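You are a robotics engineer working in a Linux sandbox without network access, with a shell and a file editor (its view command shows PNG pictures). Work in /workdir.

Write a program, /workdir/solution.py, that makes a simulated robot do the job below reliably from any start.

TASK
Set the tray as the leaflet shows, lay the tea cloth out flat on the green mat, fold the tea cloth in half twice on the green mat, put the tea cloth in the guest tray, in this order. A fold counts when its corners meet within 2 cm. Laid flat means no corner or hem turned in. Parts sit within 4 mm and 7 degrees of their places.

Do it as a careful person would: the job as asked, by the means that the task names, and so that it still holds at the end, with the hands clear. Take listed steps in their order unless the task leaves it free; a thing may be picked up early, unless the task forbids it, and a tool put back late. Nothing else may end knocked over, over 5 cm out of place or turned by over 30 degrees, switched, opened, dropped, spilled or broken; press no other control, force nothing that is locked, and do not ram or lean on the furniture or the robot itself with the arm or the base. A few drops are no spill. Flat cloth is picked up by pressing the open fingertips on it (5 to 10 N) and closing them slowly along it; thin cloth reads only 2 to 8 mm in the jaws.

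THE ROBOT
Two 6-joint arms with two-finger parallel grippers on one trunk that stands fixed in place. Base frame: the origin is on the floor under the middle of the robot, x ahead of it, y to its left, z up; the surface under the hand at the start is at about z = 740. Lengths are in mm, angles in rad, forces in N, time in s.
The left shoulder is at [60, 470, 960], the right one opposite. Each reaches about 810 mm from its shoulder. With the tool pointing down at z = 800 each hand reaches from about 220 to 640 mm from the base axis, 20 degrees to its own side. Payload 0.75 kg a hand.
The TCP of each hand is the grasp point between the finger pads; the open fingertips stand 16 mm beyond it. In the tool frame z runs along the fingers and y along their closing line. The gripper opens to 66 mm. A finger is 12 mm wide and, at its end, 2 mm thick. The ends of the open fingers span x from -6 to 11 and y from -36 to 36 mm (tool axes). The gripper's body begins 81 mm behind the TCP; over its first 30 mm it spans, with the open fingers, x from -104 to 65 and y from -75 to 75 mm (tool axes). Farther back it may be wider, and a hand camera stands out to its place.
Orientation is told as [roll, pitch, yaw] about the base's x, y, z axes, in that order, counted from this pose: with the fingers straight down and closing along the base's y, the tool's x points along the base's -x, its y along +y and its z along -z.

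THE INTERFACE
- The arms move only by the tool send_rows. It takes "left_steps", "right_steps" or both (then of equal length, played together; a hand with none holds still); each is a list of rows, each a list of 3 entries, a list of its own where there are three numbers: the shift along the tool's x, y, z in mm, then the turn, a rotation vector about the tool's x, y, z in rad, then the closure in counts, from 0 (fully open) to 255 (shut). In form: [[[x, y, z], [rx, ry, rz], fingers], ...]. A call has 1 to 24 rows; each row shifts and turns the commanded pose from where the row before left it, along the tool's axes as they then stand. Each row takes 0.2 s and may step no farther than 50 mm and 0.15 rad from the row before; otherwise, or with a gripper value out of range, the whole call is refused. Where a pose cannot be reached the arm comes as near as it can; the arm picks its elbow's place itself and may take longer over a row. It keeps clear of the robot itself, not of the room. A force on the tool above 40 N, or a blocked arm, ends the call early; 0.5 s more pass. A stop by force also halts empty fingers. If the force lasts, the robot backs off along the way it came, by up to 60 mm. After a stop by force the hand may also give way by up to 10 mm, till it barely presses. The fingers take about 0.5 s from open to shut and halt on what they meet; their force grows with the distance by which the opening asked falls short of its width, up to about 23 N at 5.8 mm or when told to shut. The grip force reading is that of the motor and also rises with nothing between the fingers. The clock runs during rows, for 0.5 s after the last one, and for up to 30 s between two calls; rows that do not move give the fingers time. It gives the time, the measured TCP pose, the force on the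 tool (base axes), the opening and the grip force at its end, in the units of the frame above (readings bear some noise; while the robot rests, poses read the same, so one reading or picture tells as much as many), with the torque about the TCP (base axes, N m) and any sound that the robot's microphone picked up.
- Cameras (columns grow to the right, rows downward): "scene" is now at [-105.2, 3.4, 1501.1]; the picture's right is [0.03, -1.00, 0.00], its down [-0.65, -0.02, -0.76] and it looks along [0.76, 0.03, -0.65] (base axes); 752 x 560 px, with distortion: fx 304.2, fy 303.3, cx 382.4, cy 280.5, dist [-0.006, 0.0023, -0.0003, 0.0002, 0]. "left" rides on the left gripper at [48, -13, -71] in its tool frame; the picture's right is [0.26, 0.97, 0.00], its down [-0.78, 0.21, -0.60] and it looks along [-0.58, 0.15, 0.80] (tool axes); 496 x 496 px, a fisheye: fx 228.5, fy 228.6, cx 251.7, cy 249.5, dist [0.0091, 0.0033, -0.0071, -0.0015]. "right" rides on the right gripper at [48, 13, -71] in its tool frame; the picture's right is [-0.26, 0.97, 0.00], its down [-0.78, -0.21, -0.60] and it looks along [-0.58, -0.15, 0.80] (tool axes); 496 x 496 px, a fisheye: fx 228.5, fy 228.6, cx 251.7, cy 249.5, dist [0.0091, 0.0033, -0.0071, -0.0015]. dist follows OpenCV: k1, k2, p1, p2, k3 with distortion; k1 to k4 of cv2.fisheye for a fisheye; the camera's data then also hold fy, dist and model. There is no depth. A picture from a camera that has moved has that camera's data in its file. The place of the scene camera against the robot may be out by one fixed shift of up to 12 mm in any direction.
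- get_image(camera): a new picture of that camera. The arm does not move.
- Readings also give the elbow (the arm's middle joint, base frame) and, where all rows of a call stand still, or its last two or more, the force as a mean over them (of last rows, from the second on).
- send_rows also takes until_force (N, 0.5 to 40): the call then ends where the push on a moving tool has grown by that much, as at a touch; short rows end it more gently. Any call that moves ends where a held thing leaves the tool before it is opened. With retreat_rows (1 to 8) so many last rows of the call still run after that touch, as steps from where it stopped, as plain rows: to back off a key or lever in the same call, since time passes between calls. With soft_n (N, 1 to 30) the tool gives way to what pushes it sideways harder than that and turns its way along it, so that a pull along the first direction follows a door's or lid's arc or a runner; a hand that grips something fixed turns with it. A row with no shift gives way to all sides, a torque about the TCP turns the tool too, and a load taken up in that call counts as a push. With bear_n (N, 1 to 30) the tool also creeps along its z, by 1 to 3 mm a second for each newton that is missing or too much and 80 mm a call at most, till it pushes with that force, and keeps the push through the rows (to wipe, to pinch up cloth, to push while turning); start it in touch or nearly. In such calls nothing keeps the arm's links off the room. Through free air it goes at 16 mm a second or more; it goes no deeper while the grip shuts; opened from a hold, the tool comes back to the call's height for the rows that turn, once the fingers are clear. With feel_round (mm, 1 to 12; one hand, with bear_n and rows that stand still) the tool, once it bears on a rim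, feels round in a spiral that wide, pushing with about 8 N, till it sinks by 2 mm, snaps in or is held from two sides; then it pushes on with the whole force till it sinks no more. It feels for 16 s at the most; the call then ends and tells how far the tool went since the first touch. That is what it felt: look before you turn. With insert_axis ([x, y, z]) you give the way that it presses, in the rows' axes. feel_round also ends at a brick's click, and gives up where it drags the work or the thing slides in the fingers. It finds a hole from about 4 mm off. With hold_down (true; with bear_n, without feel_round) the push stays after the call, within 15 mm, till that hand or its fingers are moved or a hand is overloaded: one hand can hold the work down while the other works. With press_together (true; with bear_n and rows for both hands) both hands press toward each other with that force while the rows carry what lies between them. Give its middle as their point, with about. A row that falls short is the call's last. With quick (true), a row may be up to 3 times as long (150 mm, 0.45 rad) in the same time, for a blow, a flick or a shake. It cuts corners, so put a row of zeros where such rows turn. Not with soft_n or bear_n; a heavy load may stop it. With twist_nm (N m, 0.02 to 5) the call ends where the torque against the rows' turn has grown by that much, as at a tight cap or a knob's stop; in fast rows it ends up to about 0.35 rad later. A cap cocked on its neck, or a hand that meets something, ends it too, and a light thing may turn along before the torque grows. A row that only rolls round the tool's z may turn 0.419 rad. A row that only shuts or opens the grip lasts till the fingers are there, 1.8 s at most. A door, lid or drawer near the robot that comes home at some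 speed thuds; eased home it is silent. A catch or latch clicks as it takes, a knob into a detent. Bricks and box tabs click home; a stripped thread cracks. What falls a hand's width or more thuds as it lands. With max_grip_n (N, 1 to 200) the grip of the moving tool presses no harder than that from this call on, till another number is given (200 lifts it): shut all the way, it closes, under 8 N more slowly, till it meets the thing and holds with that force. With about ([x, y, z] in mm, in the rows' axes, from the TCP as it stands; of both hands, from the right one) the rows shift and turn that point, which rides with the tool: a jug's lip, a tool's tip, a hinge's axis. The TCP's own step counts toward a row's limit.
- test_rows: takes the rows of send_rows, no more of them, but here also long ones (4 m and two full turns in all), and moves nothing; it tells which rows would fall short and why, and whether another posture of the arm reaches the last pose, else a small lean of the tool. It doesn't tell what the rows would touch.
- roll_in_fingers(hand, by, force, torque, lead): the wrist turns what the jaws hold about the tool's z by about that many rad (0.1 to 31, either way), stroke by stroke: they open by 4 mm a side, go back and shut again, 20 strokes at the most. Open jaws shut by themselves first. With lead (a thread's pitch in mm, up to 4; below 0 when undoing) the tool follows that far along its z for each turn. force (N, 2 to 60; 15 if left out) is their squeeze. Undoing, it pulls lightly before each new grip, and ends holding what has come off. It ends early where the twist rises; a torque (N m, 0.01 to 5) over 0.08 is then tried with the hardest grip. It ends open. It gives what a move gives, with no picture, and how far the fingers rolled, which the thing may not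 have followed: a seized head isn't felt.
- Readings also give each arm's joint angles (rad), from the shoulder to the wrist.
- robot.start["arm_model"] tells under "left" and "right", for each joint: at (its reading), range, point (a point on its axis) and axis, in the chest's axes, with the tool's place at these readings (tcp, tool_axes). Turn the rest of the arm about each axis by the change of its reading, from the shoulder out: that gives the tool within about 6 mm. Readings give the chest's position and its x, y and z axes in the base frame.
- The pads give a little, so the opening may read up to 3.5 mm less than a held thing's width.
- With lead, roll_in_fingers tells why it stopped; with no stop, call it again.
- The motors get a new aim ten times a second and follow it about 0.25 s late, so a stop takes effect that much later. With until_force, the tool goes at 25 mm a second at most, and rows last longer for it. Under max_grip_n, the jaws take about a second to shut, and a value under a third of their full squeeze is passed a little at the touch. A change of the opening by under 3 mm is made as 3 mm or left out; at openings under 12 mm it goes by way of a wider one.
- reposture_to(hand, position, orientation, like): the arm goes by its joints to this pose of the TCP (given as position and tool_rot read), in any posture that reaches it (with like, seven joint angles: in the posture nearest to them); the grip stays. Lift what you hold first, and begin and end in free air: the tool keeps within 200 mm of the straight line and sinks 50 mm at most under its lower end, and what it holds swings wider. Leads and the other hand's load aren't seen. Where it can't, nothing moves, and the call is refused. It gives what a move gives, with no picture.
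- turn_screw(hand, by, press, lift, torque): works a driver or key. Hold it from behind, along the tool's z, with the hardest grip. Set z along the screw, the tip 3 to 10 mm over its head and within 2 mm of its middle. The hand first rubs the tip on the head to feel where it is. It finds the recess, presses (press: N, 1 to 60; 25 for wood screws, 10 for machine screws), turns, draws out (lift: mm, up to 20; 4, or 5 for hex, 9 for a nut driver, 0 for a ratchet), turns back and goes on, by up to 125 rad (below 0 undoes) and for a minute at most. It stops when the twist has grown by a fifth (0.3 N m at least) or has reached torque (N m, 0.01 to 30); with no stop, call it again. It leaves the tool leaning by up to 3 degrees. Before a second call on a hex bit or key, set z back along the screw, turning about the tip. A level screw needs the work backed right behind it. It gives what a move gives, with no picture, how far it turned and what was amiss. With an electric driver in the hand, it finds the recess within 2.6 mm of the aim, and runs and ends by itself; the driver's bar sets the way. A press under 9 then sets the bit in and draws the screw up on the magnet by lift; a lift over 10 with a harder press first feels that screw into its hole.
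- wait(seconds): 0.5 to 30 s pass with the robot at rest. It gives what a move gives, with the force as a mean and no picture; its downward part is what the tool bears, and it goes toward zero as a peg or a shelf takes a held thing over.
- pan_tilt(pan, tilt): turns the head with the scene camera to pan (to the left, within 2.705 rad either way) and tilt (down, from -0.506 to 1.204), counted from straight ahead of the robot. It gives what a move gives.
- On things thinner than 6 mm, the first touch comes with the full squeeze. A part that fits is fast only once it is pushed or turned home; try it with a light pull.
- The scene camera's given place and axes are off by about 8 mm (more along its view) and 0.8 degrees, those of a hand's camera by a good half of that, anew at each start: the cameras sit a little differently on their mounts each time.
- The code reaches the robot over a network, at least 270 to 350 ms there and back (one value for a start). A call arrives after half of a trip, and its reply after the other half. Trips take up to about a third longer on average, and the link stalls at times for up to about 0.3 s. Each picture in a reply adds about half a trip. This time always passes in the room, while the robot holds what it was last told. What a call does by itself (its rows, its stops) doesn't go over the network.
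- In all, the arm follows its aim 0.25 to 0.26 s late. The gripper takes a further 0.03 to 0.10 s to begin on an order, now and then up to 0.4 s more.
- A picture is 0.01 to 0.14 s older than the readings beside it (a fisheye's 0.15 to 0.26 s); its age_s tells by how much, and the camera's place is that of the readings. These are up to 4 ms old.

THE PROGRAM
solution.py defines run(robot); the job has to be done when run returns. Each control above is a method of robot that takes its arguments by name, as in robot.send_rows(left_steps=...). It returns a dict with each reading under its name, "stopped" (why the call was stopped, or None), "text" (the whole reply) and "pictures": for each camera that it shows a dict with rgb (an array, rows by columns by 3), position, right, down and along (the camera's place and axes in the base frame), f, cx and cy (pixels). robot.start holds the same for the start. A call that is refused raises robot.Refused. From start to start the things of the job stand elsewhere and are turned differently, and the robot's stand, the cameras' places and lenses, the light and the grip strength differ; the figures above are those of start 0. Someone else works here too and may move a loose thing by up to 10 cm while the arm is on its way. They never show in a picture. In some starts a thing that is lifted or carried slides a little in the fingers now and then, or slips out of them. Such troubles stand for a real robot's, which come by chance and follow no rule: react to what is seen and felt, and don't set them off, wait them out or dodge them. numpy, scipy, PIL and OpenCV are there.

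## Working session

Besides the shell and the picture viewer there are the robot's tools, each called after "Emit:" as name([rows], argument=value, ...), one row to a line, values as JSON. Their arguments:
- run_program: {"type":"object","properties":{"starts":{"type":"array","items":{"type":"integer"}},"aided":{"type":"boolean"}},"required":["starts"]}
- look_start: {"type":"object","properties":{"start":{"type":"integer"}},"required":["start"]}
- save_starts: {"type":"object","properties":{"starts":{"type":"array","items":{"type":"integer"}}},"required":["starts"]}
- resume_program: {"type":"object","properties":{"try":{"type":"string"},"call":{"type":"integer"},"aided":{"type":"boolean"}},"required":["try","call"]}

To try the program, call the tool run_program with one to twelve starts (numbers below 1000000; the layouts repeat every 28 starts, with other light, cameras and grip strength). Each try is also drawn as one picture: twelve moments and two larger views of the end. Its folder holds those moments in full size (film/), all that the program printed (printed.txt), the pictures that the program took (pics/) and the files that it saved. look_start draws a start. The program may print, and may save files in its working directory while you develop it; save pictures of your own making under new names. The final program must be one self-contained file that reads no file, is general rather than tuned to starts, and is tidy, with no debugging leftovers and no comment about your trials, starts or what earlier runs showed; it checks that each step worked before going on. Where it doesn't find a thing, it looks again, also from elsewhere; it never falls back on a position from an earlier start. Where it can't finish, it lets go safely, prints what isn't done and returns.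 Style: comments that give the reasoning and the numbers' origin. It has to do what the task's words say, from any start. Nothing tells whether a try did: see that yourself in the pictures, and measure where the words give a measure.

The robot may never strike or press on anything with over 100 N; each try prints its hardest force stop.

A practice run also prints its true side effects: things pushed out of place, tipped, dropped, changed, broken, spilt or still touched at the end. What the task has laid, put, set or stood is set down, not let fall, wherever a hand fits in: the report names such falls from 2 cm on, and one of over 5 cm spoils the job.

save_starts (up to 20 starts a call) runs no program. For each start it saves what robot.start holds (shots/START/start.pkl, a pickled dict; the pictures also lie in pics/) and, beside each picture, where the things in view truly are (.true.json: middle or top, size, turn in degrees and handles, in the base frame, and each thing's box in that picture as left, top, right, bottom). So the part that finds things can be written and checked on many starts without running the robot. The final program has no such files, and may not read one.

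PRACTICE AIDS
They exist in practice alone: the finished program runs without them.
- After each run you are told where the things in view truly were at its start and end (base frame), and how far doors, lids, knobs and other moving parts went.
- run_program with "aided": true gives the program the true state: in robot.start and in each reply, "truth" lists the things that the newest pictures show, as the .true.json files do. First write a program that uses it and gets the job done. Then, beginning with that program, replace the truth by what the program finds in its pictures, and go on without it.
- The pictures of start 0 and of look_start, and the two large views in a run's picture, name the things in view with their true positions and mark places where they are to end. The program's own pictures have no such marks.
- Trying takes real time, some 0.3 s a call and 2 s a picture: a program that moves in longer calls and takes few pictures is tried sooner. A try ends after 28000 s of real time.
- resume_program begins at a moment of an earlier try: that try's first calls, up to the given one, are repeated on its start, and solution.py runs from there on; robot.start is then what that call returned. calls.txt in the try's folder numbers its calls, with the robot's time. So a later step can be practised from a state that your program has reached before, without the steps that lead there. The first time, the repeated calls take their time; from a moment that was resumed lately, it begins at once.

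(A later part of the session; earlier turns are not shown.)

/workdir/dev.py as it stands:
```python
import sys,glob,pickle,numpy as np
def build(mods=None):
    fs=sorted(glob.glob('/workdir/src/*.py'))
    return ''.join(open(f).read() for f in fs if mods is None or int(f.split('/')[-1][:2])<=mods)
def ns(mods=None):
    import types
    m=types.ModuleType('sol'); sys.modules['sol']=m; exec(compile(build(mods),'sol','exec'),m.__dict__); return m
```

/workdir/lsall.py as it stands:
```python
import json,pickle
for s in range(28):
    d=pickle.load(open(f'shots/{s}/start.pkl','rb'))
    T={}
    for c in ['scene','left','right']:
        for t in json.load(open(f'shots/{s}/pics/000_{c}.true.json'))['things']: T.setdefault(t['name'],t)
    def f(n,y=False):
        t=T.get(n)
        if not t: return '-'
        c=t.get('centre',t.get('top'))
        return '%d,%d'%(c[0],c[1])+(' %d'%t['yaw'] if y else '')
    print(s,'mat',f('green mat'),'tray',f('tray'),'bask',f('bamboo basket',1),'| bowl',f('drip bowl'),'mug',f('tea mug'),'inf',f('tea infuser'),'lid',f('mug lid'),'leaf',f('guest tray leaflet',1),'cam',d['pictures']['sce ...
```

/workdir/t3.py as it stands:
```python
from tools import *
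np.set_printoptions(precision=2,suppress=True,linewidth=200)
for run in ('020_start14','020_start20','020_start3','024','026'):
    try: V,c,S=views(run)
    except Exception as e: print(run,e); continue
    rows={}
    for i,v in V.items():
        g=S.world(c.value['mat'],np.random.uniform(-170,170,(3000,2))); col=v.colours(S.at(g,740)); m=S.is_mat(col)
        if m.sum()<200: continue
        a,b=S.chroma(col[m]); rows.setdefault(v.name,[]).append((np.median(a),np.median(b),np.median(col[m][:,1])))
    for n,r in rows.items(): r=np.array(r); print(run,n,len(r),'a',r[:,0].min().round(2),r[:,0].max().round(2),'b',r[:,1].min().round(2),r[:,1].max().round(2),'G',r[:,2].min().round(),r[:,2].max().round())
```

```bash
cd /workdir; cat src/20_pictures.py src/30_calibration.py; cat devhead.py exp/common2.py exp/e61.py go.sh
```

```text
# ---------------------------------------------------------------- pictures

def sample(image, pixels):
    """Image values at any array of (column, row) positions; zero outside."""
    pixels = np.asarray(pixels, np.float32)
    flat = pixels.reshape(-1, 2)
    padded = np.concatenate([flat, np.zeros((-len(flat) % 500 or 500, 2), np.float32)]).reshape(-1, 500, 2)
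    values = cv2.remap(image, padded[..., 0], padded[..., 1], cv2.INTER_LINEAR)
    return values.reshape(-1, *image.shape[2:])[:len(flat)].reshape(*pixels.shape[:-1], *image.shape[2:])


class View:
    """A picture with its lens. position and axes begin as the robot gives them and
    are then replaced by the calibrated ones."""

    def __init__(self, name, shot):
        self.name = name
        self.image = cv2.GaussianBlur(np.asarray(shot["rgb"], np.float32), (0, 0), 0.7)
        self.position = self.given_position = np.array(shot["position"], float)
        axes = np.stack([shot["right"], shot["down"], shot["along"]], 1)
        self.axes = self.given_axes = turn(turn_of(axes))
        self.centre = np.array([shot["cx"], shot["cy"]])
        self.focal = np.array([shot["f"], shot.get("fy", shot["f"])])
        self.fisheye = shot.get("model") == "fisheye"
        self.k = np.array(shot.get("dist", np.zeros(5)), float)
        if name in HANDS:
            shift, mount = MOUNT[name]
            tool = self.axes @ mount.T
            self.joints = inverse(name, self.position - tool @ shift, tool)

    def _stretch(self, t):
        """Radial factor of the lens at angle (fisheye) or tangent t."""
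        k, t2 = self.k, t * t
        if self.fisheye:
            return 1 + t2 * (k[0] + t2 * (k[1] + t2 * (k[2] + t2 * k[3])))
        return 1 + t2 * (k[0] + t2 * (k[1] + t2 * k[4]))

    def project(self, points):
        p = (np.asarray(points, float) - self.position) @ self.axes
        r = norm(p[..., :2]) + 1e-9
        t = np.minimum(np.arctan2(r, p[..., 2]), 1.4)
        t = t if self.fisheye else np.minimum(np.tan(t), 2.5)
        return self.centre + self.focal * p[..., :2] * (t * self._stretch(t) / r)[..., None]

    def rays(self, pixels):
        """Unit rays through pixels, in the camera's axes."""
        p = (np.asarray(pixels, float) - self.centre) / self.focal
        r = norm(p) + 1e-9
        t = r
        for _ in range(5):
            t = r / self._stretch(t)
        t = t if self.fisheye else np.arctan(t)
        return at(p * (np.sin(t) / r)[..., None], np.cos(t))

    def on_plane(self, pixels, z):
        rays = self.rays(pixels) @ self.axes.T
        return self.position + rays * ((z - self.position[2]) / np.minimum(rays[..., 2], -1e-3))[..., None]

    def colours(self, points):
        return sample(self.image, self.project(points))


class Plan:
    """A view redrawn from straight above on the level plane z; rows run along x."""

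    def __init__(self, view, centre, size, z, scale):
        self.scale = scale
        self.origin = np.asarray(centre, float)[:2] - np.asarray(size) / 2
        rows, columns = (np.broadcast_to(size, 2) / scale).astype(int)
        self.grid = self.origin + scale * np.moveaxis(np.mgrid[:rows, :columns], 0, -1)
        self.image = view.colours(at(self.grid, z))

    def blobs(self, mask, least_area):
        """Outlines (mm) of the mask's patches of at least that many mm2, largest first."""
        found = cv2.findContours(mask.astype(np.uint8), cv2.RETR_EXTERNAL, cv2.CHAIN_APPROX_NONE)[0]
        found = [c for c in found if cv2.contourArea(c) * self.scale ** 2 >= least_area]
        found.sort(key=cv2.contourArea, reverse=True)
        return [self.origin + self.scale * c[:, 0, ::-1] for c in found]


def area(outline):
    return cv2.contourArea(np.asarray(outline, np.float32))


def opened(mask, size):
    kernel = cv2.getStructuringElement(cv2.MORPH_ELLIPSE, (size, size))
    return cv2.morphologyEx(mask.astype(np.uint8), cv2.MORPH_OPEN, kernel) > 0


def closed(mask, size):
    kernel = cv2.getStructuringElement(cv2.MORPH_ELLIPSE, (size, size))
    return cv2.morphologyEx(mask.astype(np.uint8), cv2.MORPH_CLOSE, kernel) > 0


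# Surfaces are told apart by a = log(G/R) and b = log(B/G), which shadows and exposure
# leave alone. Their usual (a, b): mat (0.17, -0.40), table (-0.11, -0.30), wood (-0.40,
# -0.70), cloth (0.15, 0.30). The limits lie between these and allow for colour casts.

MAT_COLOUR = np.array([89.0, 106.0, 70.0])      # each camera's gains make the mat look so


def chroma(image):
    logs = np.log(image + 3.0)
    return logs[..., 1] - logs[..., 0], logs[..., 2] - logs[..., 1]


def is_mat(image):
    a, b = chroma(image)
    return (a > 0.06) & (a < 0.3) & (b < -0.22) & (image[..., 1] > 30)


def is_table(image):
    a, b = chroma(image)
    return (a < -0.02) & (a > -0.21) & (b < -0.15) & (b > -0.46) & (image[..., 0] > 70)


def is_wood(image):
    a, b = chroma(image)
    return (a < -0.24) & (b < -0.42) & (image[..., 0] > 45)


def is_blue(image):
    return (chroma(image)[1] > 0.06) & (image[..., 2] > image[..., 0] + 7)


def is_pale(image, limit=-0.25):
    """Less yellow than table, mat and wood: paper, china, the cloth's stripes and sheen."""
    return (chroma(image)[1] > limit) & (image.max(-1) > 45)


def is_bamboo(image):
    a, b = chroma(image)
    return (a < -0.1) & (a > -0.6) & (b < -0.52) & (image[..., 0] > 45)


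def is_finger(image):
    return image.max(-1) < 42


def is_lit(image):
    return image.max(-1) > 60


def border(image, inside, outside, gap=4):
    """Sub-pixel points where one kind of surface gives way to another, with outward normals."""
    found = cv2.findContours(opened(inside(image), 3).astype(np.uint8), cv2.RETR_LIST, cv2.CHAIN_APPROX_NONE)[0]
    found = [c[:, 0].astype(float) for c in found if len(c) > 60]
    if not found:
        return np.zeros((0, 2)), np.zeros((0, 2))
    points = np.concatenate([c[::2] for c in found])
    along = np.concatenate([(np.roll(c, -4, 0) - np.roll(c, 4, 0))[::2] for c in found])
    normals = unit(along[:, ::-1] * [-1, 1])
    steps = np.arange(-gap, gap + 1.01, 0.5)
    cuts = sample(image, points[:, None] + steps[:, None] * normals[:, None])
    clean = inside(cuts[:, :2]).all(1) & outside(cuts[:, -2:]).all(1)
    points, normals, cuts = points[clean], normals[clean], cuts[clean]
    change = cuts[:, -1] - cuts[:, 0]
    share = np.einsum("nsk,nk->ns", cuts - cuts[:, :1], change) / (change ** 2).sum(1)[:, None]
    offsets = steps[-1] - 0.5 * (np.clip(share, 0, 1).sum(1) - 0.5)
    return points + offsets[:, None] * normals, normals


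# ------------------------------------------------------------- calibration
# The readings are off by degrees, but in a steady way: each joint has an offset, each
# arm's foot and each camera a small shift. These are fitted at the start, together with
# the places of mat and tray, so that the edges of mat, tray and fingertips fall where
# the pictures show them. All later work is done in the frame that results.

MAT_SIZE = np.array([380.0, 400.0])
TRAY_SIZE = np.array([300.0, 206.0])
TRAY_TOP = TABLE + 16.0
TRAY_FLOOR = TABLE + 6.0
# A fingertip's outline in the tool frame, with y counted outward from its pad: the
# tip's two corners, a point up its back and one up its pad. Triangulated from hand
# pictures at several openings; the finger on the camera's side comes first.
FINGERTIP = np.array([
    [[8.43, 0.48, 17.97], [-1.24, 0.02, 16.33], [13.38, 12.06, -7.6], [-12.37, 3.21, -11.6]],
    [[8.45, 0.11, 16.77], [-1.44, -0.07, 16.35], [12.49, 14.37, -7.6], [-11.76, 2.85, -11.6]]])
TIP = np.array([3.5, 0.0, 16.5])    # the middle between the fingertips

# What is fitted, and how far (mm, rad) it is expected to lie from the given value.
ARM_SPREAD = np.r_[0.02, 0.02, 0.02, 0.05, 0.05, 0.06,     # joint offsets
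                   5, 5, 4, 0.005, 0.005,                  # the foot's shift and lean
                   4, 4, 4, 0.005, 0.005, 0.005]           # the camera on its mount
SPREAD = {"left": ARM_SPREAD, "right": ARM_SPREAD, "scene": np.r_[9, 9, 9, 0.01, 0.01, 0.01],
          "mat": np.r_[40, 40, 0.1], "tray": np.r_[40, 40, 0.1]}


class Calibration:
    def __init__(self, mat, tray):
        self.guess = {name: np.zeros(len(spread)) for name, spread in SPREAD.items()}
        self.guess.update(mat=np.array(mat, float), tray=np.array(tray, float))
        self.value = {name: guess.copy() for name, guess in self.guess.items()}
        self.sightings = []
        self.gain = {}

    def tool(self, hand, q):
        """True TCP and tool axes at read joint angles."""
        x = self.value[hand]
        position, axes = forward(hand, q + x[:6])[:2]
        lean = turn([x[9], x[10], 0])
        return SHOULDER[hand] + x[6:9] + lean @ (position - SHOULDER[hand]), lean @ axes

    def joints(self, hand, position, axes):
        """The joint readings at which the tool truly has this pose; None if out of reach."""
        x = self.value[hand]
        back = turn([x[9], x[10], 0]).T
        q = inverse(hand, SHOULDER[hand] + back @ (position - SHOULDER[hand] - x[6:9]), back @ axes)
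        if q is None or (q - x[:6] < JOINT_LOW).any() or (q - x[:6] > JOINT_HIGH).any():
            return None
        return q - x[:6]

    def mount(self, hand):
        x = self.value[hand]
        return MOUNT[hand][0] + x[11:14], turn(x[14:17]) @ MOUNT[hand][1]

    def place(self, view):
        """Give a view its true position and axes."""
        if view.name in HANDS:
            view.tcp, view.tool = self.tool(view.name, view.joints)
            shift, axes = self.mount(view.name)
            view.position, view.axes = view.tcp + view.tool @ shift, view.tool @ axes
        else:
            x = self.value["scene"]
            view.position, view.axes = view.given_position + x[:3], turn(x[3:]) @ view.given_axes
        return view

    def _edges(self, kind, view):
        """The model's edges as (from, to), each with its surface on the left as seen."""
        if kind == "fingers":
            lines = []
            for s in (1.0, -1.0):
                near, far, back, pad = (FINGERTIP[int(s == SIDE[view.name])] + [0, view.opening / 2, 0]) * [1, s, 1]
                lines += [np.array(line)[::int(s)] for line in ((back, near), (near, far), (far, pad))]
            return view.tcp + np.array(lines) @ view.tool.T
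        corners = rectangle(self.value[kind], MAT_SIZE if kind == "mat" else TRAY_SIZE)
        lines = at(np.stack([corners, np.roll(corners, -1, 0)], 1), TABLE)
        if kind == "mat":
            return lines[[0, 2, 3]]     # the leaflet may stand on the far edge
        facing = np.cross(lines[:, 1] - lines[:, 0], view.position - lines[:, 0])[:, 2] < 0
        lines[~facing, :, 2] = TRAY_TOP
        return lines

    def balance(self, views):
        """Take one camera's colour cast and exposure from the middle of the mat."""
        points = at(world(self.value["mat"], np.mgrid[-130:130:10, -130:130:10].reshape(2, -1).T), TABLE)
        colours = np.concatenate([view.colours(points) for view in views])
        green = (colours[:, 1] > 50) & (colours[:, 1] > colours[:, 0]) & (colours[:, 1] > colours[:, 2])
        if green.sum() > 100:
            gain = self.gain[views[0].name] = np.float32(MAT_COLOUR / np.median(colours[green], 0))
            for view in views:
                view.image *= gain

    def add(self, view):
        kinds = [("mat", is_mat, is_table, 4), ("tray", is_wood, is_table, 4)]
        if view.name in HANDS:
            kinds.append(("fingers", is_finger, is_lit, 3))
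        for kind, inside, outside, gap in kinds:
            pixels, normals = border(view.image, inside, outside, gap)
            rays = view.rays(pixels)
            self.sightings.append((view, kind, rays, unit(view.rays(pixels + normals) - rays)))

    def _match(self, sighting, gate):
        """The border points within gate (rad) of a model edge that runs their way, and which."""
        view, kind, rays, normals = sighting
        lines = self._edges(kind, self.place(view)) - view.position
        planes = unit(np.cross(lines[:, 0], lines[:, 1]))
        seen = rays @ view.axes.T
        across = np.cross(planes[None], seen[:, None])
        span = lines[:, 1] - lines[:, 0]
        share = -(across * lines[:, 0]).sum(-1) / ((across * span).sum(-1) + 1e-12)
        ahead = ((lines[:, 0] + share[..., None] * span) * seen[:, None]).sum(-1) > 0
        margin = 0.12 if kind == "fingers" else 0.04
        fits = ahead & (abs(share - 0.5) < 0.5 - margin) & (normals @ view.axes.T @ planes.T > 0.85)
        miss = np.where(fits, abs(seen @ planes.T), np.inf)
        good = miss.min(1) < gate
        return view, kind, rays[good], miss.argmin(1)[good]

    def _misses(self, match):
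        view, kind, rays, which = match
        lines = self._edges(kind, self.place(view)) - view.position
        return (rays @ view.axes.T * unit(np.cross(lines[:, 0], lines[:, 1]))[which]).sum(1)

    def solve(self, gates=(0.2, 0.12, 0.06, 0.03, 0.015, 0.008, 0.006, 0.006)):
        """Gauss-Newton with a gate that narrows. Returns the number of points that fit,
        by camera and kind."""
        first = dict(zip(SPREAD, np.cumsum([0] + [len(s) for s in SPREAD.values()])))
        spread = np.concatenate(list(SPREAD.values()))
        for gate in gates:
            # Other wood lies near the tray, so it is matched only once the mat has been.
            matches = [self._match(s, gate) for s in self.sightings if s[1] != "tray" or gate < 0.1]
            matches = [m for m in matches if len(m[3]) > 5]
            for _ in range(2):
                normal = np.eye(len(spread))
                slope = np.concatenate([self.value[n] - self.guess[n] for n in SPREAD]) / spread
                for match in matches:
                    miss = self._misses(match)
                    jacobian = np.zeros((len(miss), len(spread)))
                    for name in (match[0].name, match[1]):
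                        for i, step in enumerate(SPREAD.get(name, ())):
                            self.value[name][i] += 1e-3 * step
                            jacobian[:, first[name] + i] = (self._misses(match) - miss) / 1e-3
                            self.value[name][i] -= 1e-3 * step
                    # Points along one edge share their errors: an edge counts as 10 points at most.
                    counts = np.bincount(match[3])[match[3]]
                    weight = np.minimum(1, 10 / counts) / ((gate / 3) ** 2 + miss ** 2)
                    normal += jacobian.T @ (weight[:, None] * jacobian)
                    slope += jacobian.T @ (weight * miss)
                change = -np.linalg.solve(normal, slope) * spread
                for name in SPREAD:
                    self.value[name] += change[first[name]:first[name] + len(SPREAD[name])]
        fitted = {}
        for view, kind, rays, _ in matches:
            fitted[view.name, kind] = fitted.get((view.name, kind), 0) + len(rays)
        return fitted


def box_of(outline):
    """Place (x, y, yaw within 45 degrees) and size of the smallest rectangle round an outline."""
    centre, size, angle = cv2.minAreaRect(np.asarray(outline, np.float32))
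    yaw = wrap(np.radians(angle), np.pi / 2)
    swapped = abs(wrap(np.radians(angle) - yaw, np.pi)) > 1
    return np.r_[centre, yaw], np.array(size[::-1] if swapped else size)


def find_mat_and_tray(scene):
    """Rough places of mat and tray in a scene picture; None for what is not there."""
    plan = Plan(scene, (500, 0), (700, 1500), TABLE, 3.0)
    mat = tray = None
    for outline in plan.blobs(opened(is_mat(plan.image), 5), 0.5 * MAT_SIZE.prod())[:1]:
        mat, size = box_of(outline)
        mat[:2] = world(mat, (MAT_SIZE - size) / 2)     # measured from the near right corner
    least = 0.25
    for outline in plan.blobs(opened(is_wood(plan.image), 5), 0.6 * TRAY_SIZE.prod()):
        place, size = box_of(outline)
        if size[1] > size[0]:
            place[2], size = wrap(place[2] + np.pi / 2, np.pi), size[::-1]
        misfit = abs(np.log(size / TRAY_SIZE)).max()
        if misfit < least:
            tray, least = place, misfit
    return mat, tray


# ---- dev harness
import pickle as _pk, sys as _sys, time as _time, traceback as _tb, base64 as _b64
np.set_printoptions(precision=1,suppress=True,linewidth=220)
LOG=[]; _OUT=[]
def P(*a):
    _OUT.append('[%d] '%(len(LOG)-1+OFFSET[0])+' '.join(('%.2f'%x if isinstance(x,float) else str(x)) for x in a))
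OFFSET=[0]
class Rec:
    def __init__(s,robot): s._r=robot; s.start=robot.start; s.Refused=robot.Refused; LOG.append(('start',None,robot.start))
    def __getattr__(s,n):
        def f(**k):
            r=getattr(s._r,n)(**k); LOG.append((n,k,r))
            if r.get('stopped'): P('STOP',r['stopped'][:110])
            for l in r['text'].split('\n'):
                if 'reach' in l or 'sound' in l or 'short' in l: P('TEXT',l[:160])
            return r
        return f
def truth(name,arms=None):
    for n,k,r in LOG[::-1]:
        for t in r.get('truth') or []:
            if t['name']==name: return t
def tomine(arms,p):
    m=np.array(truth('green mat')['top'],float); p=np.array(p,float)
    return at(world(arms.calibration.value['mat'],p[...,:2]-m[:2]),p[...,2])
SNAP={}
def snap(arms,**extra):
    d={k:v for k,v in arms.__dict__.items() if k not in('robot','reply','calibration')}
    SNAP[len(LOG)-1+OFFSET[0]]=_pk.dumps((d,arms.calibration.value,dict(extra,gain=arms.calibration.gain))); P('SNAP')
def restore(robot,blob):
    d,v,extra=_pk.loads(_b64.b64decode(blob)); a=Arms.__new__(Arms); a.__dict__.update(d); a.robot=robot
    a.calibration=Calibration(v['mat'],v['tray']); a.calibration.value=v; a.calibration.gain=extra.get('gain',{}); return a,extra
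def harness(f):
    def go(robot):
        t=_time.time()
        try: f(Rec(robot))
        except Exception: P(_tb.format_exc())
        finally:
            P('real',_time.time()-t); open('out.txt','w').write('\n'.join(_OUT)+'\n'); _pk.dump(LOG,open('log.pkl','wb')); _pk.dump(SNAP,open('snap.pkl','wb'))
    return go
def cl(A,tag=''):
    A.look('scene'); t=truth('tea cloth'); P('CLOTH',tag,np.array(t['own_corners']).astype(int).tolist(),t['lies_open'],t['top_z'],{k:v for k,v in t.items() if k not in('name','centre','corners','top_z','own_corners','lies_open')}); return tomine(A,t['own_corners'])
def err(A,h,pose,tag=''): p,R=A.pose(h); P(tag,h,'err',p-pose[0],np.degrees(turn_of(R@pose[1].T)),'F',A.force[h],'w',A.opening[h],A.reply[h+'_grasp_force'],A.reply['time'])

def resume(robot):
    "the snapshot whose left joints are those of robot.start"
    st=robot.start
    if 'left_position' not in st: st=robot.wait(seconds=0.5); OFFSET[1:]=[1]
    a=Arms.__new__(Arms); a.q={}; a.opening={}; a.force={}; a._read(st)
    k=min(BLOBS,key=lambda k:abs(np.array(BLOBS[k][1])-a.q['left']).max()); OFFSET[0]=BLOBS[k][0]; P('RESUME',k)
    A,extra=restore(robot,BLOBS[k][2]); A._read(st); return A,extra
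def sides_of(c): c=np.array(c,float)[:,:2]; return norm(c-np.roll(c,-1,0)).round().astype(int).tolist()
def gaps():
    c=np.array(truth('tea cloth')['own_corners'],float); d=[norm(c[i,:2]-c[j,:2]) for i,j in ((0,1),(3,2),(0,3),(1,2),(0,2),(1,3))]
    return np.round(d).astype(int).tolist()
def traced(name):
    def f(self,*a,**k):
        P('>',name,*[x for x in a if isinstance(x,(bool,str,Trouble,np.bool_))],*[{h:c.tip.round().tolist() for h,c in x.items()} for x in a if isinstance(x,dict) and isinstance(list(x.values())[0],Corner)],*([{h:(p[0][0][:2].round().tolist(),(p[-1][0]-p[0][0])[:2].round().tolist()) for h,p in a[0].items()}] if name=='stroke' else []))
        self.last=name; return getattr(Cloth,name)(self,*a,**k)
    return f
class Dev(Cloth):
    last='in'
    def survey(J):
        s=Cloth.survey(J); t=truth('tea cloth'); LOG[-1][1]['survey']=J.last[:6]; c=s.square()
        P('SURVEY',J.last,'t',int(J.arms.reply['time']),'area %.2f'%(s.area/9e4),'lack %.1f'%J.lack_of(s,c) if c else 'box %d %d'%tuple(s.size),t['lies_open'],t['top_z'],np.array(t['own_corners']).astype(int).tolist(),gaps()); snap(J.arms,things=J.room.things)
        if J.arms.reply['time']>globals().get('LIMIT',1e9): raise TimeoutError
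        return s
    def bear_down(J,poses,force):
        r=Cloth.bear_down(J,poses,force); A=J.arms
        if J.last[:6] in('first_','second','into_t','out_of'):
            P('press',*[(h[0],'x %.1f y %.1f z %.1f roll %.1f tilt %.0f F %.0f up %.0f'%(*((A.pose(h)[0]-p)@R)[:2],(A.pose(h)[0]-p)[2],np.degrees(A.pose(h)[1][2,1]),np.degrees(np.arccos(-R[2,2])),A.force[h][2],r[h])) for h,(p,R) in poses.items()])
        return r
    def pinch(J,poses,opening,*a,**k):
        if J.last[:6]=='first_':
            C=tomine(J.arms,truth('tea cloth')['own_corners']); P('aim off',[round(float((C[np.argsort(norm(C-p))[:2]].mean(0)-p)@R[:,1]),1) for p,R in poses.values()])
        r=Cloth.pinch(J,poses,opening,*a,**k); P('pinched',[J.arms.opening[h] for h in poses]); return r
    def strip(J,shape):
        J.measured=None; r=Cloth.strip(J,shape); P('strip',r,J.measured); return r
    def packet(J,shape,yaw):
        J.measured=None; r=Cloth.packet(J,shape,yaw); P('packet',r,J.measured); return r
    def pick_end(J,place):
        r=Cloth.pick_end(J,place); C=st(J.arms,'picked'); p,R=J.arms.pose('right'); h=np.argsort(norm(C-p))[:2]; P('tilt',r,'in hand',((C[h]-p)@R).round().tolist()); return r
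    def see_foot(J,goal):
        r=Cloth.see_foot(J,goal); LOG[-1][1]['survey']='foot'; C=tomine(J.arms,truth('tea cloth')['own_corners']); P('foot goal',goal,'seen',r,'%.2f'%r[2],'true',C.round().astype(int).tolist(),gaps()[:4]); return r
    def see_corners(J,view,foot):
        r=Cloth.see_corners(view,foot); LOG[-1][1]['survey']='corners'; C=tomine(J.arms,truth('tea cloth')['own_corners']); P('corners seen',r.round().tolist(),'true',C.round().astype(int).tolist(),gaps()[:4]); return r
for n in ('recover','out_of_basket','draw_out','hang_and_lay','stroke','first_fold','second_fold','into_tray'): setattr(Dev,n,traced(n))
def job(A,extra={}):
    room=Room(); room.put('tray',A.calibration.value['tray'],TRAY_SIZE,TRAY_TOP); room.things.update(extra.get('things',{})); return Dev(A,room)
print=P
def st(A,tag,pics=False):
    A.look('scene'); LOG[-1][1]['survey']=tag; t=truth('tea cloth'); c=tomine(A,t['own_corners']); ps=[A.pose(h)[0] for h in HANDS]
    P(tag,'tips',np.round(ps).astype(int).tolist(),'w',[A.opening[h] for h in HANDS],'C',c.round().astype(int).tolist(),gaps()[:4],t['top_z'])
    if pics: A.look('left'); A.look('right')
    return c
def tc(A,tag,pics=()):
    A.look('scene'); LOG[-1][1]['survey']=tag; t=truth('tea cloth'); C=tomine(A,t['own_corners'])
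    P(tag,[A.pose(h)[0].round().astype(int).tolist() for h in HANDS],[A.opening[h] for h in HANDS],C.round().astype(int).tolist(),gaps()[:4],t['top_z'])
    for h in pics: A.look(h)
    return C
def scoop_axes(yaw,tilt):
    "fingers swung toward yaw, closing in that plane; camera on the right of yaw... "
    return tool_axes(yaw-np.pi/2,tilt,yaw)
def scoop_pose(xy,z,yaw,tilt,w):
    R=scoop_axes(yaw,tilt); up=R[:,1]*np.sign(R[2,1]); return at(xy,z)+up*w/2,R

@harness
def run(robot):
    A=Arms(robot); calibrate(A); J=job(A); t=A.calibration.value['tray']
    J.room.put('mug',np.r_[world(t,[103,-50]),0],(60,60),860.,30.); J.room.put('bowl',np.r_[world(t,[103,50]),0],(60,60),780.,30.)
    J.fold_and_stow(); P('DONE',gaps(),local(J.tray,J.survey().place)-COMPARTMENT)
#!/bin/bash
# go.sh exp.py 'PARAMS' snaps...
f=$1; p=$2; shift 2; (echo "$p"; cat $f) > /tmp/cur.py; python3 mk.py /tmp/cur.py "$@"
```

```bash
cd /workdir; cat runs/083_start*/out.txt | grep -a "TEXT\|STOP" | sed 's/^\[[0-9]*\] //' | cut -c1-170 | sed 's/[0-9.]\+/N/g' | sort | uniq -c | sort -rn | head -20; ls runs | tail -15; cat mk.py; cat /tmp/t3.py; cat tools.py | head -60
```

```text
     14 STOP stopped in row N (left hand): the force on the tool changed by as much as was asked; the commanded pose now li
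     11 STOP stopped in row N (right hand): the force on the tool changed by as much as was asked; the commanded pose now l
      6 STOP stopped in row N (left hand): the held thing left the tool; the commanded pose is now the measured one
      2 TEXT left hand out of reach, approached as far as the arm can: row N (row N: the arm would meet the robot's body; short by N mm and N rad)
      2 STOP stopped in row N (right hand): the held thing left the tool; the commanded pose is now the measured one
      1 TEXT right hand out of reach, approached as far as the arm can: row N (row N: the arm would meet the robot's body; short by N mm and N rad)
      1 TEXT right hand out of reach, approached as far as the arm can: row N (row N: the arm would meet the other arm; short by N mm and N rad)
080_start22
081_start22
082_start22
083_start1
083_start14
083_start16
083_start17
083_start18
083_start2
083_start21
083_start22
083_start24
083_start26
083_start8
083_start9
"mk.py exp.py [run_dir:call ...]: dev build; snapshots are keyed by the robot's time and left position"
import sys,pickle,base64,glob; from dev import build
s=build()+open('devhead.py').read(); B={}
for a in sys.argv[2:]:
    d,c=a.split(':'); c=int(c); sn=pickle.load(open(f'runs/{d}/snap.pkl','rb'))
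    B[a]=(c,pickle.loads(sn[c])[0]['q']['left'].tolist(),base64.b64encode(sn[c]))
s+='BLOBS=%r\n'%B
s+=open(sys.argv[1]).read(); compile(s,'s','exec'); open('solution.py','w').write(s)
from tools import *
import dev
S=dev.ns(); np.set_printoptions(precision=0,suppress=True); ims=[]
for run in ['035_start%d/'%s for s in (1,2,8,9,16,17,21,26)]+['032_start%d/'%s for s in (1,2,8,18,22,26)]:
    V,c,_=views(run,S); L=load(run); A=S.Arms.__new__(S.Arms); A.calibration=c; A.q={};A.opening={};A.force={}
    i0=[i for i,v in V.items() if i>30 and v.name=='left'][0]; v=V[i0]; T=V[30].truth; m=T['green mat']['top'][:2]
    C=np.array(T['tea cloth']['own_corners'],float); C[:,:2]=S.world(c.value['mat'],C[:,:2]-m); ctr=C[:,:2].mean(0); yaw=S.bearing(C[0,:2]-C[1,:2]+C[3,:2]-C[2,:2])-np.pi/2; pl=np.r_[ctr,yaw]
    g=np.moveaxis(np.mgrid[-120:120:.75,-120:120:.75],0,-1); im=up(v.colours(S.at(S.world(pl,g),752)),.6); out=[]
    w=66
    for i in range(i0,min(len(L),66)):
        n,k,r=L[i]
        if n!='send_rows': continue
        if w>30 and r['left_grip_width']<30 and 'left_steps' in k and A.pose('left')[0][2]<775:
            p,R=A.pose('left'); q=S.local(pl,p); d=S.local(np.r_[0,0,yaw],R[:,1]); res=L[i+2][2].get('left_grip_width'); out.append((q,S.bearing(d)*57.3%180,p[2],A.force['left'][2],w,res))
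            for s_ in (1,-1):
                u=(120-(q+s_*d*w/2))/.75; cv2.circle(im,(int(u[1]),int(u[0])),5,(0,255,0) if res>.6 else (255,0,0),2)
        A._read(r); w=r['left_grip_width']
    print(run,[[np.round(x) if not np.isscalar(x) else round(float(x),1) for x in o] for o in out])
    for j,q in enumerate(S.local(pl,C)): u=(120-q)/.75; cv2.putText(im,str(j),(int(u[1]),int(u[0])),0,.5,(255,255,0),1)
    cv2.putText(im,run,(5,15),0,.5,(255,255,0),1); ims.append(im)
sheet(ims,5,'a')
import numpy as np, cv2, pickle, glob, json
from PIL import Image
def load(run):
    return pickle.load(open(glob.glob(f'/workdir/runs/{run}log.pkl' if run[-1]=='/' else f'/workdir/runs/{run}*/log.pkl')[0],'rb'))
def project(c,P):
    P=np.asarray(P,float)-c['position']
    x,y,z=P@c['right'],P@c['down'],P@c['along']; k=c['dist']
    if c['model']=='fisheye':
        r=np.hypot(x,y)+1e-9; t=np.arctan2(r,z); t2=t*t
        s=t*(1+t2*(k[0]+t2*(k[1]+t2*(k[2]+t2*k[3]))))/r; u,v=x*s,y*s
    else:
        a,b=x/z,y/z; r2=a*a+b*b; s=1+r2*(k[0]+r2*(k[1]+r2*k[4]))
        u=a*s+2*k[2]*a*b+k[3]*(r2+2*a*a); v=b*s+k[2]*(r2+2*b*b)+2*k[3]*a*b
    return np.stack([c['cx']+c['f']*u,c['cy']+c['fy']*v],-1)
def plane(c,o,ex,ey,w,h,interp=cv2.INTER_CUBIC):
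    i,j=np.meshgrid(np.arange(w)-w/2,np.arange(h)-h/2)
    uv=project(c,np.array(o)+i[...,None]*np.array(ex)+j[...,None]*np.array(ey)).astype(np.float32)
    return cv2.remap(c['rgb'],uv[...,0],uv[...,1],interp)
def lookat(c,P,span=100,n=400):
    d=np.array(P)-c['position']; d/=np.linalg.norm(d); ex=np.cross(d,[0,0,1.]); ex/=np.linalg.norm(ex); ey=np.cross(d,ex)
    return plane(c,P,ex*span/n,ey*span/n,n,n)
def sheet(ims,cols,name):
    h=max(i.shape[0] for i in ims); w=max(i.shape[1] for i in ims); rows=-(-len(ims)//cols)
    W=np.zeros((rows*h,cols*w,3),np.uint8)
    for k,i in enumerate(ims):
        if i.ndim==2: i=np.dstack([i]*3)
        W[k//cols*h:k//cols*h+i.shape[0],k%cols*w:k%cols*w+i.shape[1]]=i
    Image.fromarray(W).save('/workdir/v/'+name+'.png')
def pics(run,cams=None,first=0,cols=4,name='a',scale=1.0,gamma=1.0):
    L=load(run); ims=[]; idx=[]
    for i,(n,k,r) in enumerate(L):
        if i>=first and n=='get_image' and (cams is None or k['camera'] in cams):
            im=r['pictures'][k['camera']]['rgb']
            if k['camera']=='scene': im=im[32:528,128:624]
            im=(255*(im/255.)**gamma).astype(np.uint8)
            im=cv2.resize(im,None,fx=scale,fy=scale,interpolation=cv2.INTER_AREA); cv2.putText(im,str(i),(5,20),0,.6,(255,255,0),2); ims.append(im); idx.append(i)
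    sheet(ims,cols,name); return idx
def views(run,S=None,call=None):
    "calibrated Views of a run: {index:View}, calibration"
    import dev
    S=S or dev.ns(); d=glob.glob(f'/workdir/runs/{run}'+'*'*(run[-1]!='/'))[0]; sn=pickle.load(open(d+'/snap.pkl','rb'))
    v=pickle.loads(sn[call or max(sn)])[1]; c=S.Calibration(v['mat'],v['tray']); c.value=v; out={}; op={'left':66,'right':66}
    for i,(n,k,r) in enumerate(load(run)):
        for h in op: op[h]=r.get(h+'_grip_width',op[h])
        if n=='get_image':
            w=S.View(k['camera'],r['pictures'][k['camera']]); w.opening=op.get(k['camera']); w.truth={t['name']:t for t in r.get('truth') or []}; out[i]=c.place(w)
    gain=pickle.loads(sn[call or max(sn)])[2].get('gain')
    if gain:
        for w in out.values(): w.image*=gain[w.name]
    else:
        for n in ('scene','left','right'):
            vs=[w for w in out.values() if w.name==n]
            if vs: c.balance(vs)
    return out,c,S
def up(im,g=.8): return (255*(np.clip(im,0,255)/255.)**g).astype(np.uint8)[::-1,::-1].copy()
def plans(run,size=160,scale=.4,cols=4,z=742,first=0,marks=True,cams=('left','right')):
    V,c,S=views(run); L=load(run); ims=[]; C=None
    for i,v in V.items():
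        t=v.truth
        if 'green mat' in t: m=t['green mat']['top'][:2]
```

```bash
cd /workdir; python3 lsall.py 2>&1 | head -40
```

```text
0 mat 465,30 tray 413,-300 bask 418,321 -102 | bowl 538,494 mug 589,247 inf 747,346 lid 633,352 leaf - cam [-105.    3. 1501.] 304.2 []
1 mat 465,-70 tray 413,-400 bask 386,236 -86 | bowl 536,140 mug 731,277 inf 547,336 lid 690,407 leaf - cam [-134.  -12. 1467.] 321.8 []
2 mat 415,80 tray 363,-250 bask 368,294 -87 | bowl 573,312 mug 638,443 inf 712,342 lid 548,469 leaf - cam [-121.    7. 1479.] 321.6 []
3 mat 465,-70 tray 413,-400 bask 369,230 -85 | bowl 553,397 mug 676,148 inf 548,145 lid 628,264 leaf - cam [-108.   -2. 1496.] 302.3 []
4 mat 465,-70 tray 413,-400 bask 385,255 -96 | bowl 659,155 mug 549,310 inf 487,432 lid 682,267 leaf 794,-163 -89 cam [-112.  -16. 1492.] 313.9 []
5 mat 465,-70 tray 413,-400 bask 374,207 -87 | bowl 585,190 mug 694,234 inf 677,322 lid 451,430 leaf - cam [-112.   -6. 1491.] 366.6 []
6 mat 465,30 tray 413,-300 bask 383,272 -105 | bowl 599,381 mug 684,438 inf 620,255 lid 545,245 leaf - cam [-120.    8. 1480.] 395.6 []
7 mat 515,-70 tray 463,-400 bask - | bowl 593,142 mug 664,329 inf 692,202 lid 588,232 leaf - cam [-131.    2. 1468.] 292.1 []
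8 mat 465,-70 tray 413,-400 bask 382,160 -75 | bowl 688,400 mug 639,197 inf 722,298 lid 509,395 leaf - cam [-111.   -5. 1491.] 393.4 []
9 mat 465,30 tray 413,-300 bask 378,328 -86 | bowl 526,368 mug 691,249 inf 639,360 lid 521,493 leaf - cam [-127.    6. 1472.] 306.7 []
10 mat 465,30 tray 413,-300 bask 401,279 -120 | bowl 519,467 mug 593,157 inf 598,364 lid 761,400 leaf - cam [-114.    2. 1487.] 382.1 []
11 mat 465,-70 tray 413,-400 bask 394,220 -99 | bowl 723,344 mug 667,259 inf 546,242 lid 548,343 leaf 690,-36 -94 cam [-122.  -22. 1480.] 331.0 []
12 mat 465,-70 tray 413,-400 bask 373,202 -86 | bowl 565,144 mug 646,233 inf 653,365 lid 536,233 leaf - cam [-127.   -6. 1472.] 379.2 []
13 mat 465,-70 tray 413,-400 bask 379,234 -86 | bowl 574,242 mug 583,157 inf 699,277 lid 551,337 leaf - cam [-128.    2. 1471.] 364.6 []
14 mat 465,-70 tray 413,-400 bask 394,307 -87 | bowl 545,394 mug 604,204 inf 726,281 lid 609,306 leaf - cam [-110.   -7. 1494.] 378.0 []
15 mat 415,-120 tray 363,-450 bask 348,253 -90 | bowl 635,261 mug 575,130 inf 479,59 lid 546,344 leaf - cam [-125.  -14. 1475.] 351.3 []
16 mat 465,30 tray 413,-300 bask 390,286 -88 | bowl 581,385 mug 623,260 inf 754,381 lid 689,485 leaf - cam [-111.   17. 1493.] 338.9 []
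17 mat 465,-20 tray 413,-350 bask 387,272 -102 | bowl 535,477 mug 664,272 inf 578,272 lid 695,392 leaf - cam [-115.  -13. 1487.] 316.8 []
18 mat 465,30 tray 413,-300 bask 399,380 -72 | bowl 587,402 mug 741,437 inf 753,345 lid 627,505 leaf - cam [-118.   10. 1482.] 391.3 []
19 mat 465,-70 tray 413,-400 bask 368,185 -88 | bowl 602,161 mug 501,351 inf 739,307 lid 628,263 leaf - cam [-110.  -10. 1493.] 330.8 []
20 mat 465,-70 tray 413,-400 bask 394,311 -93 | bowl 555,184 mug 654,319 inf 678,207 lid 576,417 leaf - cam [-121.  -12. 1479.] 300.5 []
21 mat 465,-70 tray 413,-400 bask 380,235 -94 | bowl 590,265 mug 434,447 inf 701,355 lid 588,360 leaf - cam [-113.   -7. 1489.] 296.6 []
22 mat 465,30 tray 413,-300 bask 363,362 -88 | bowl 605,271 mug 740,322 inf 618,445 lid 527,377 leaf - cam [-131.   15. 1470.] 290.5 []
23 mat 415,-170 tray 363,-500 bask 356,79 -87 | bowl 554,92 mug 648,218 inf 456,314 lid 652,97 leaf 696,-227 -89 cam [-126.   -7. 1474.] 326.0 []
24 mat 465,-70 tray 413,-400 bask 383,172 -97 | bowl 728,397 mug 568,178 inf 677,295 lid 553,284 leaf - cam [-118.   -7. 1482.] 354.3 []
25 mat 415,-120 tray 363,-450 bask 348,158 -90 | bowl 509,240 mug 536,127 inf 650,199 lid 432,384 leaf 768,-175 -98 cam [-133.   -8. 1467.] 332.4 []
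26 mat 465,-70 tray 413,-400 bask 367,235 -90 | bowl 605,430 mug 540,234 inf 593,332 lid 712,299 leaf - cam [-106.    5. 1499.] 334.3 []
27 mat 465,-70 tray 413,-400 bask 422,222 -107 | bowl 600,258 mug 645,146 inf 709,364 lid 606,349 leaf - cam [-116.  -25. 1489.] 295.6 []
```

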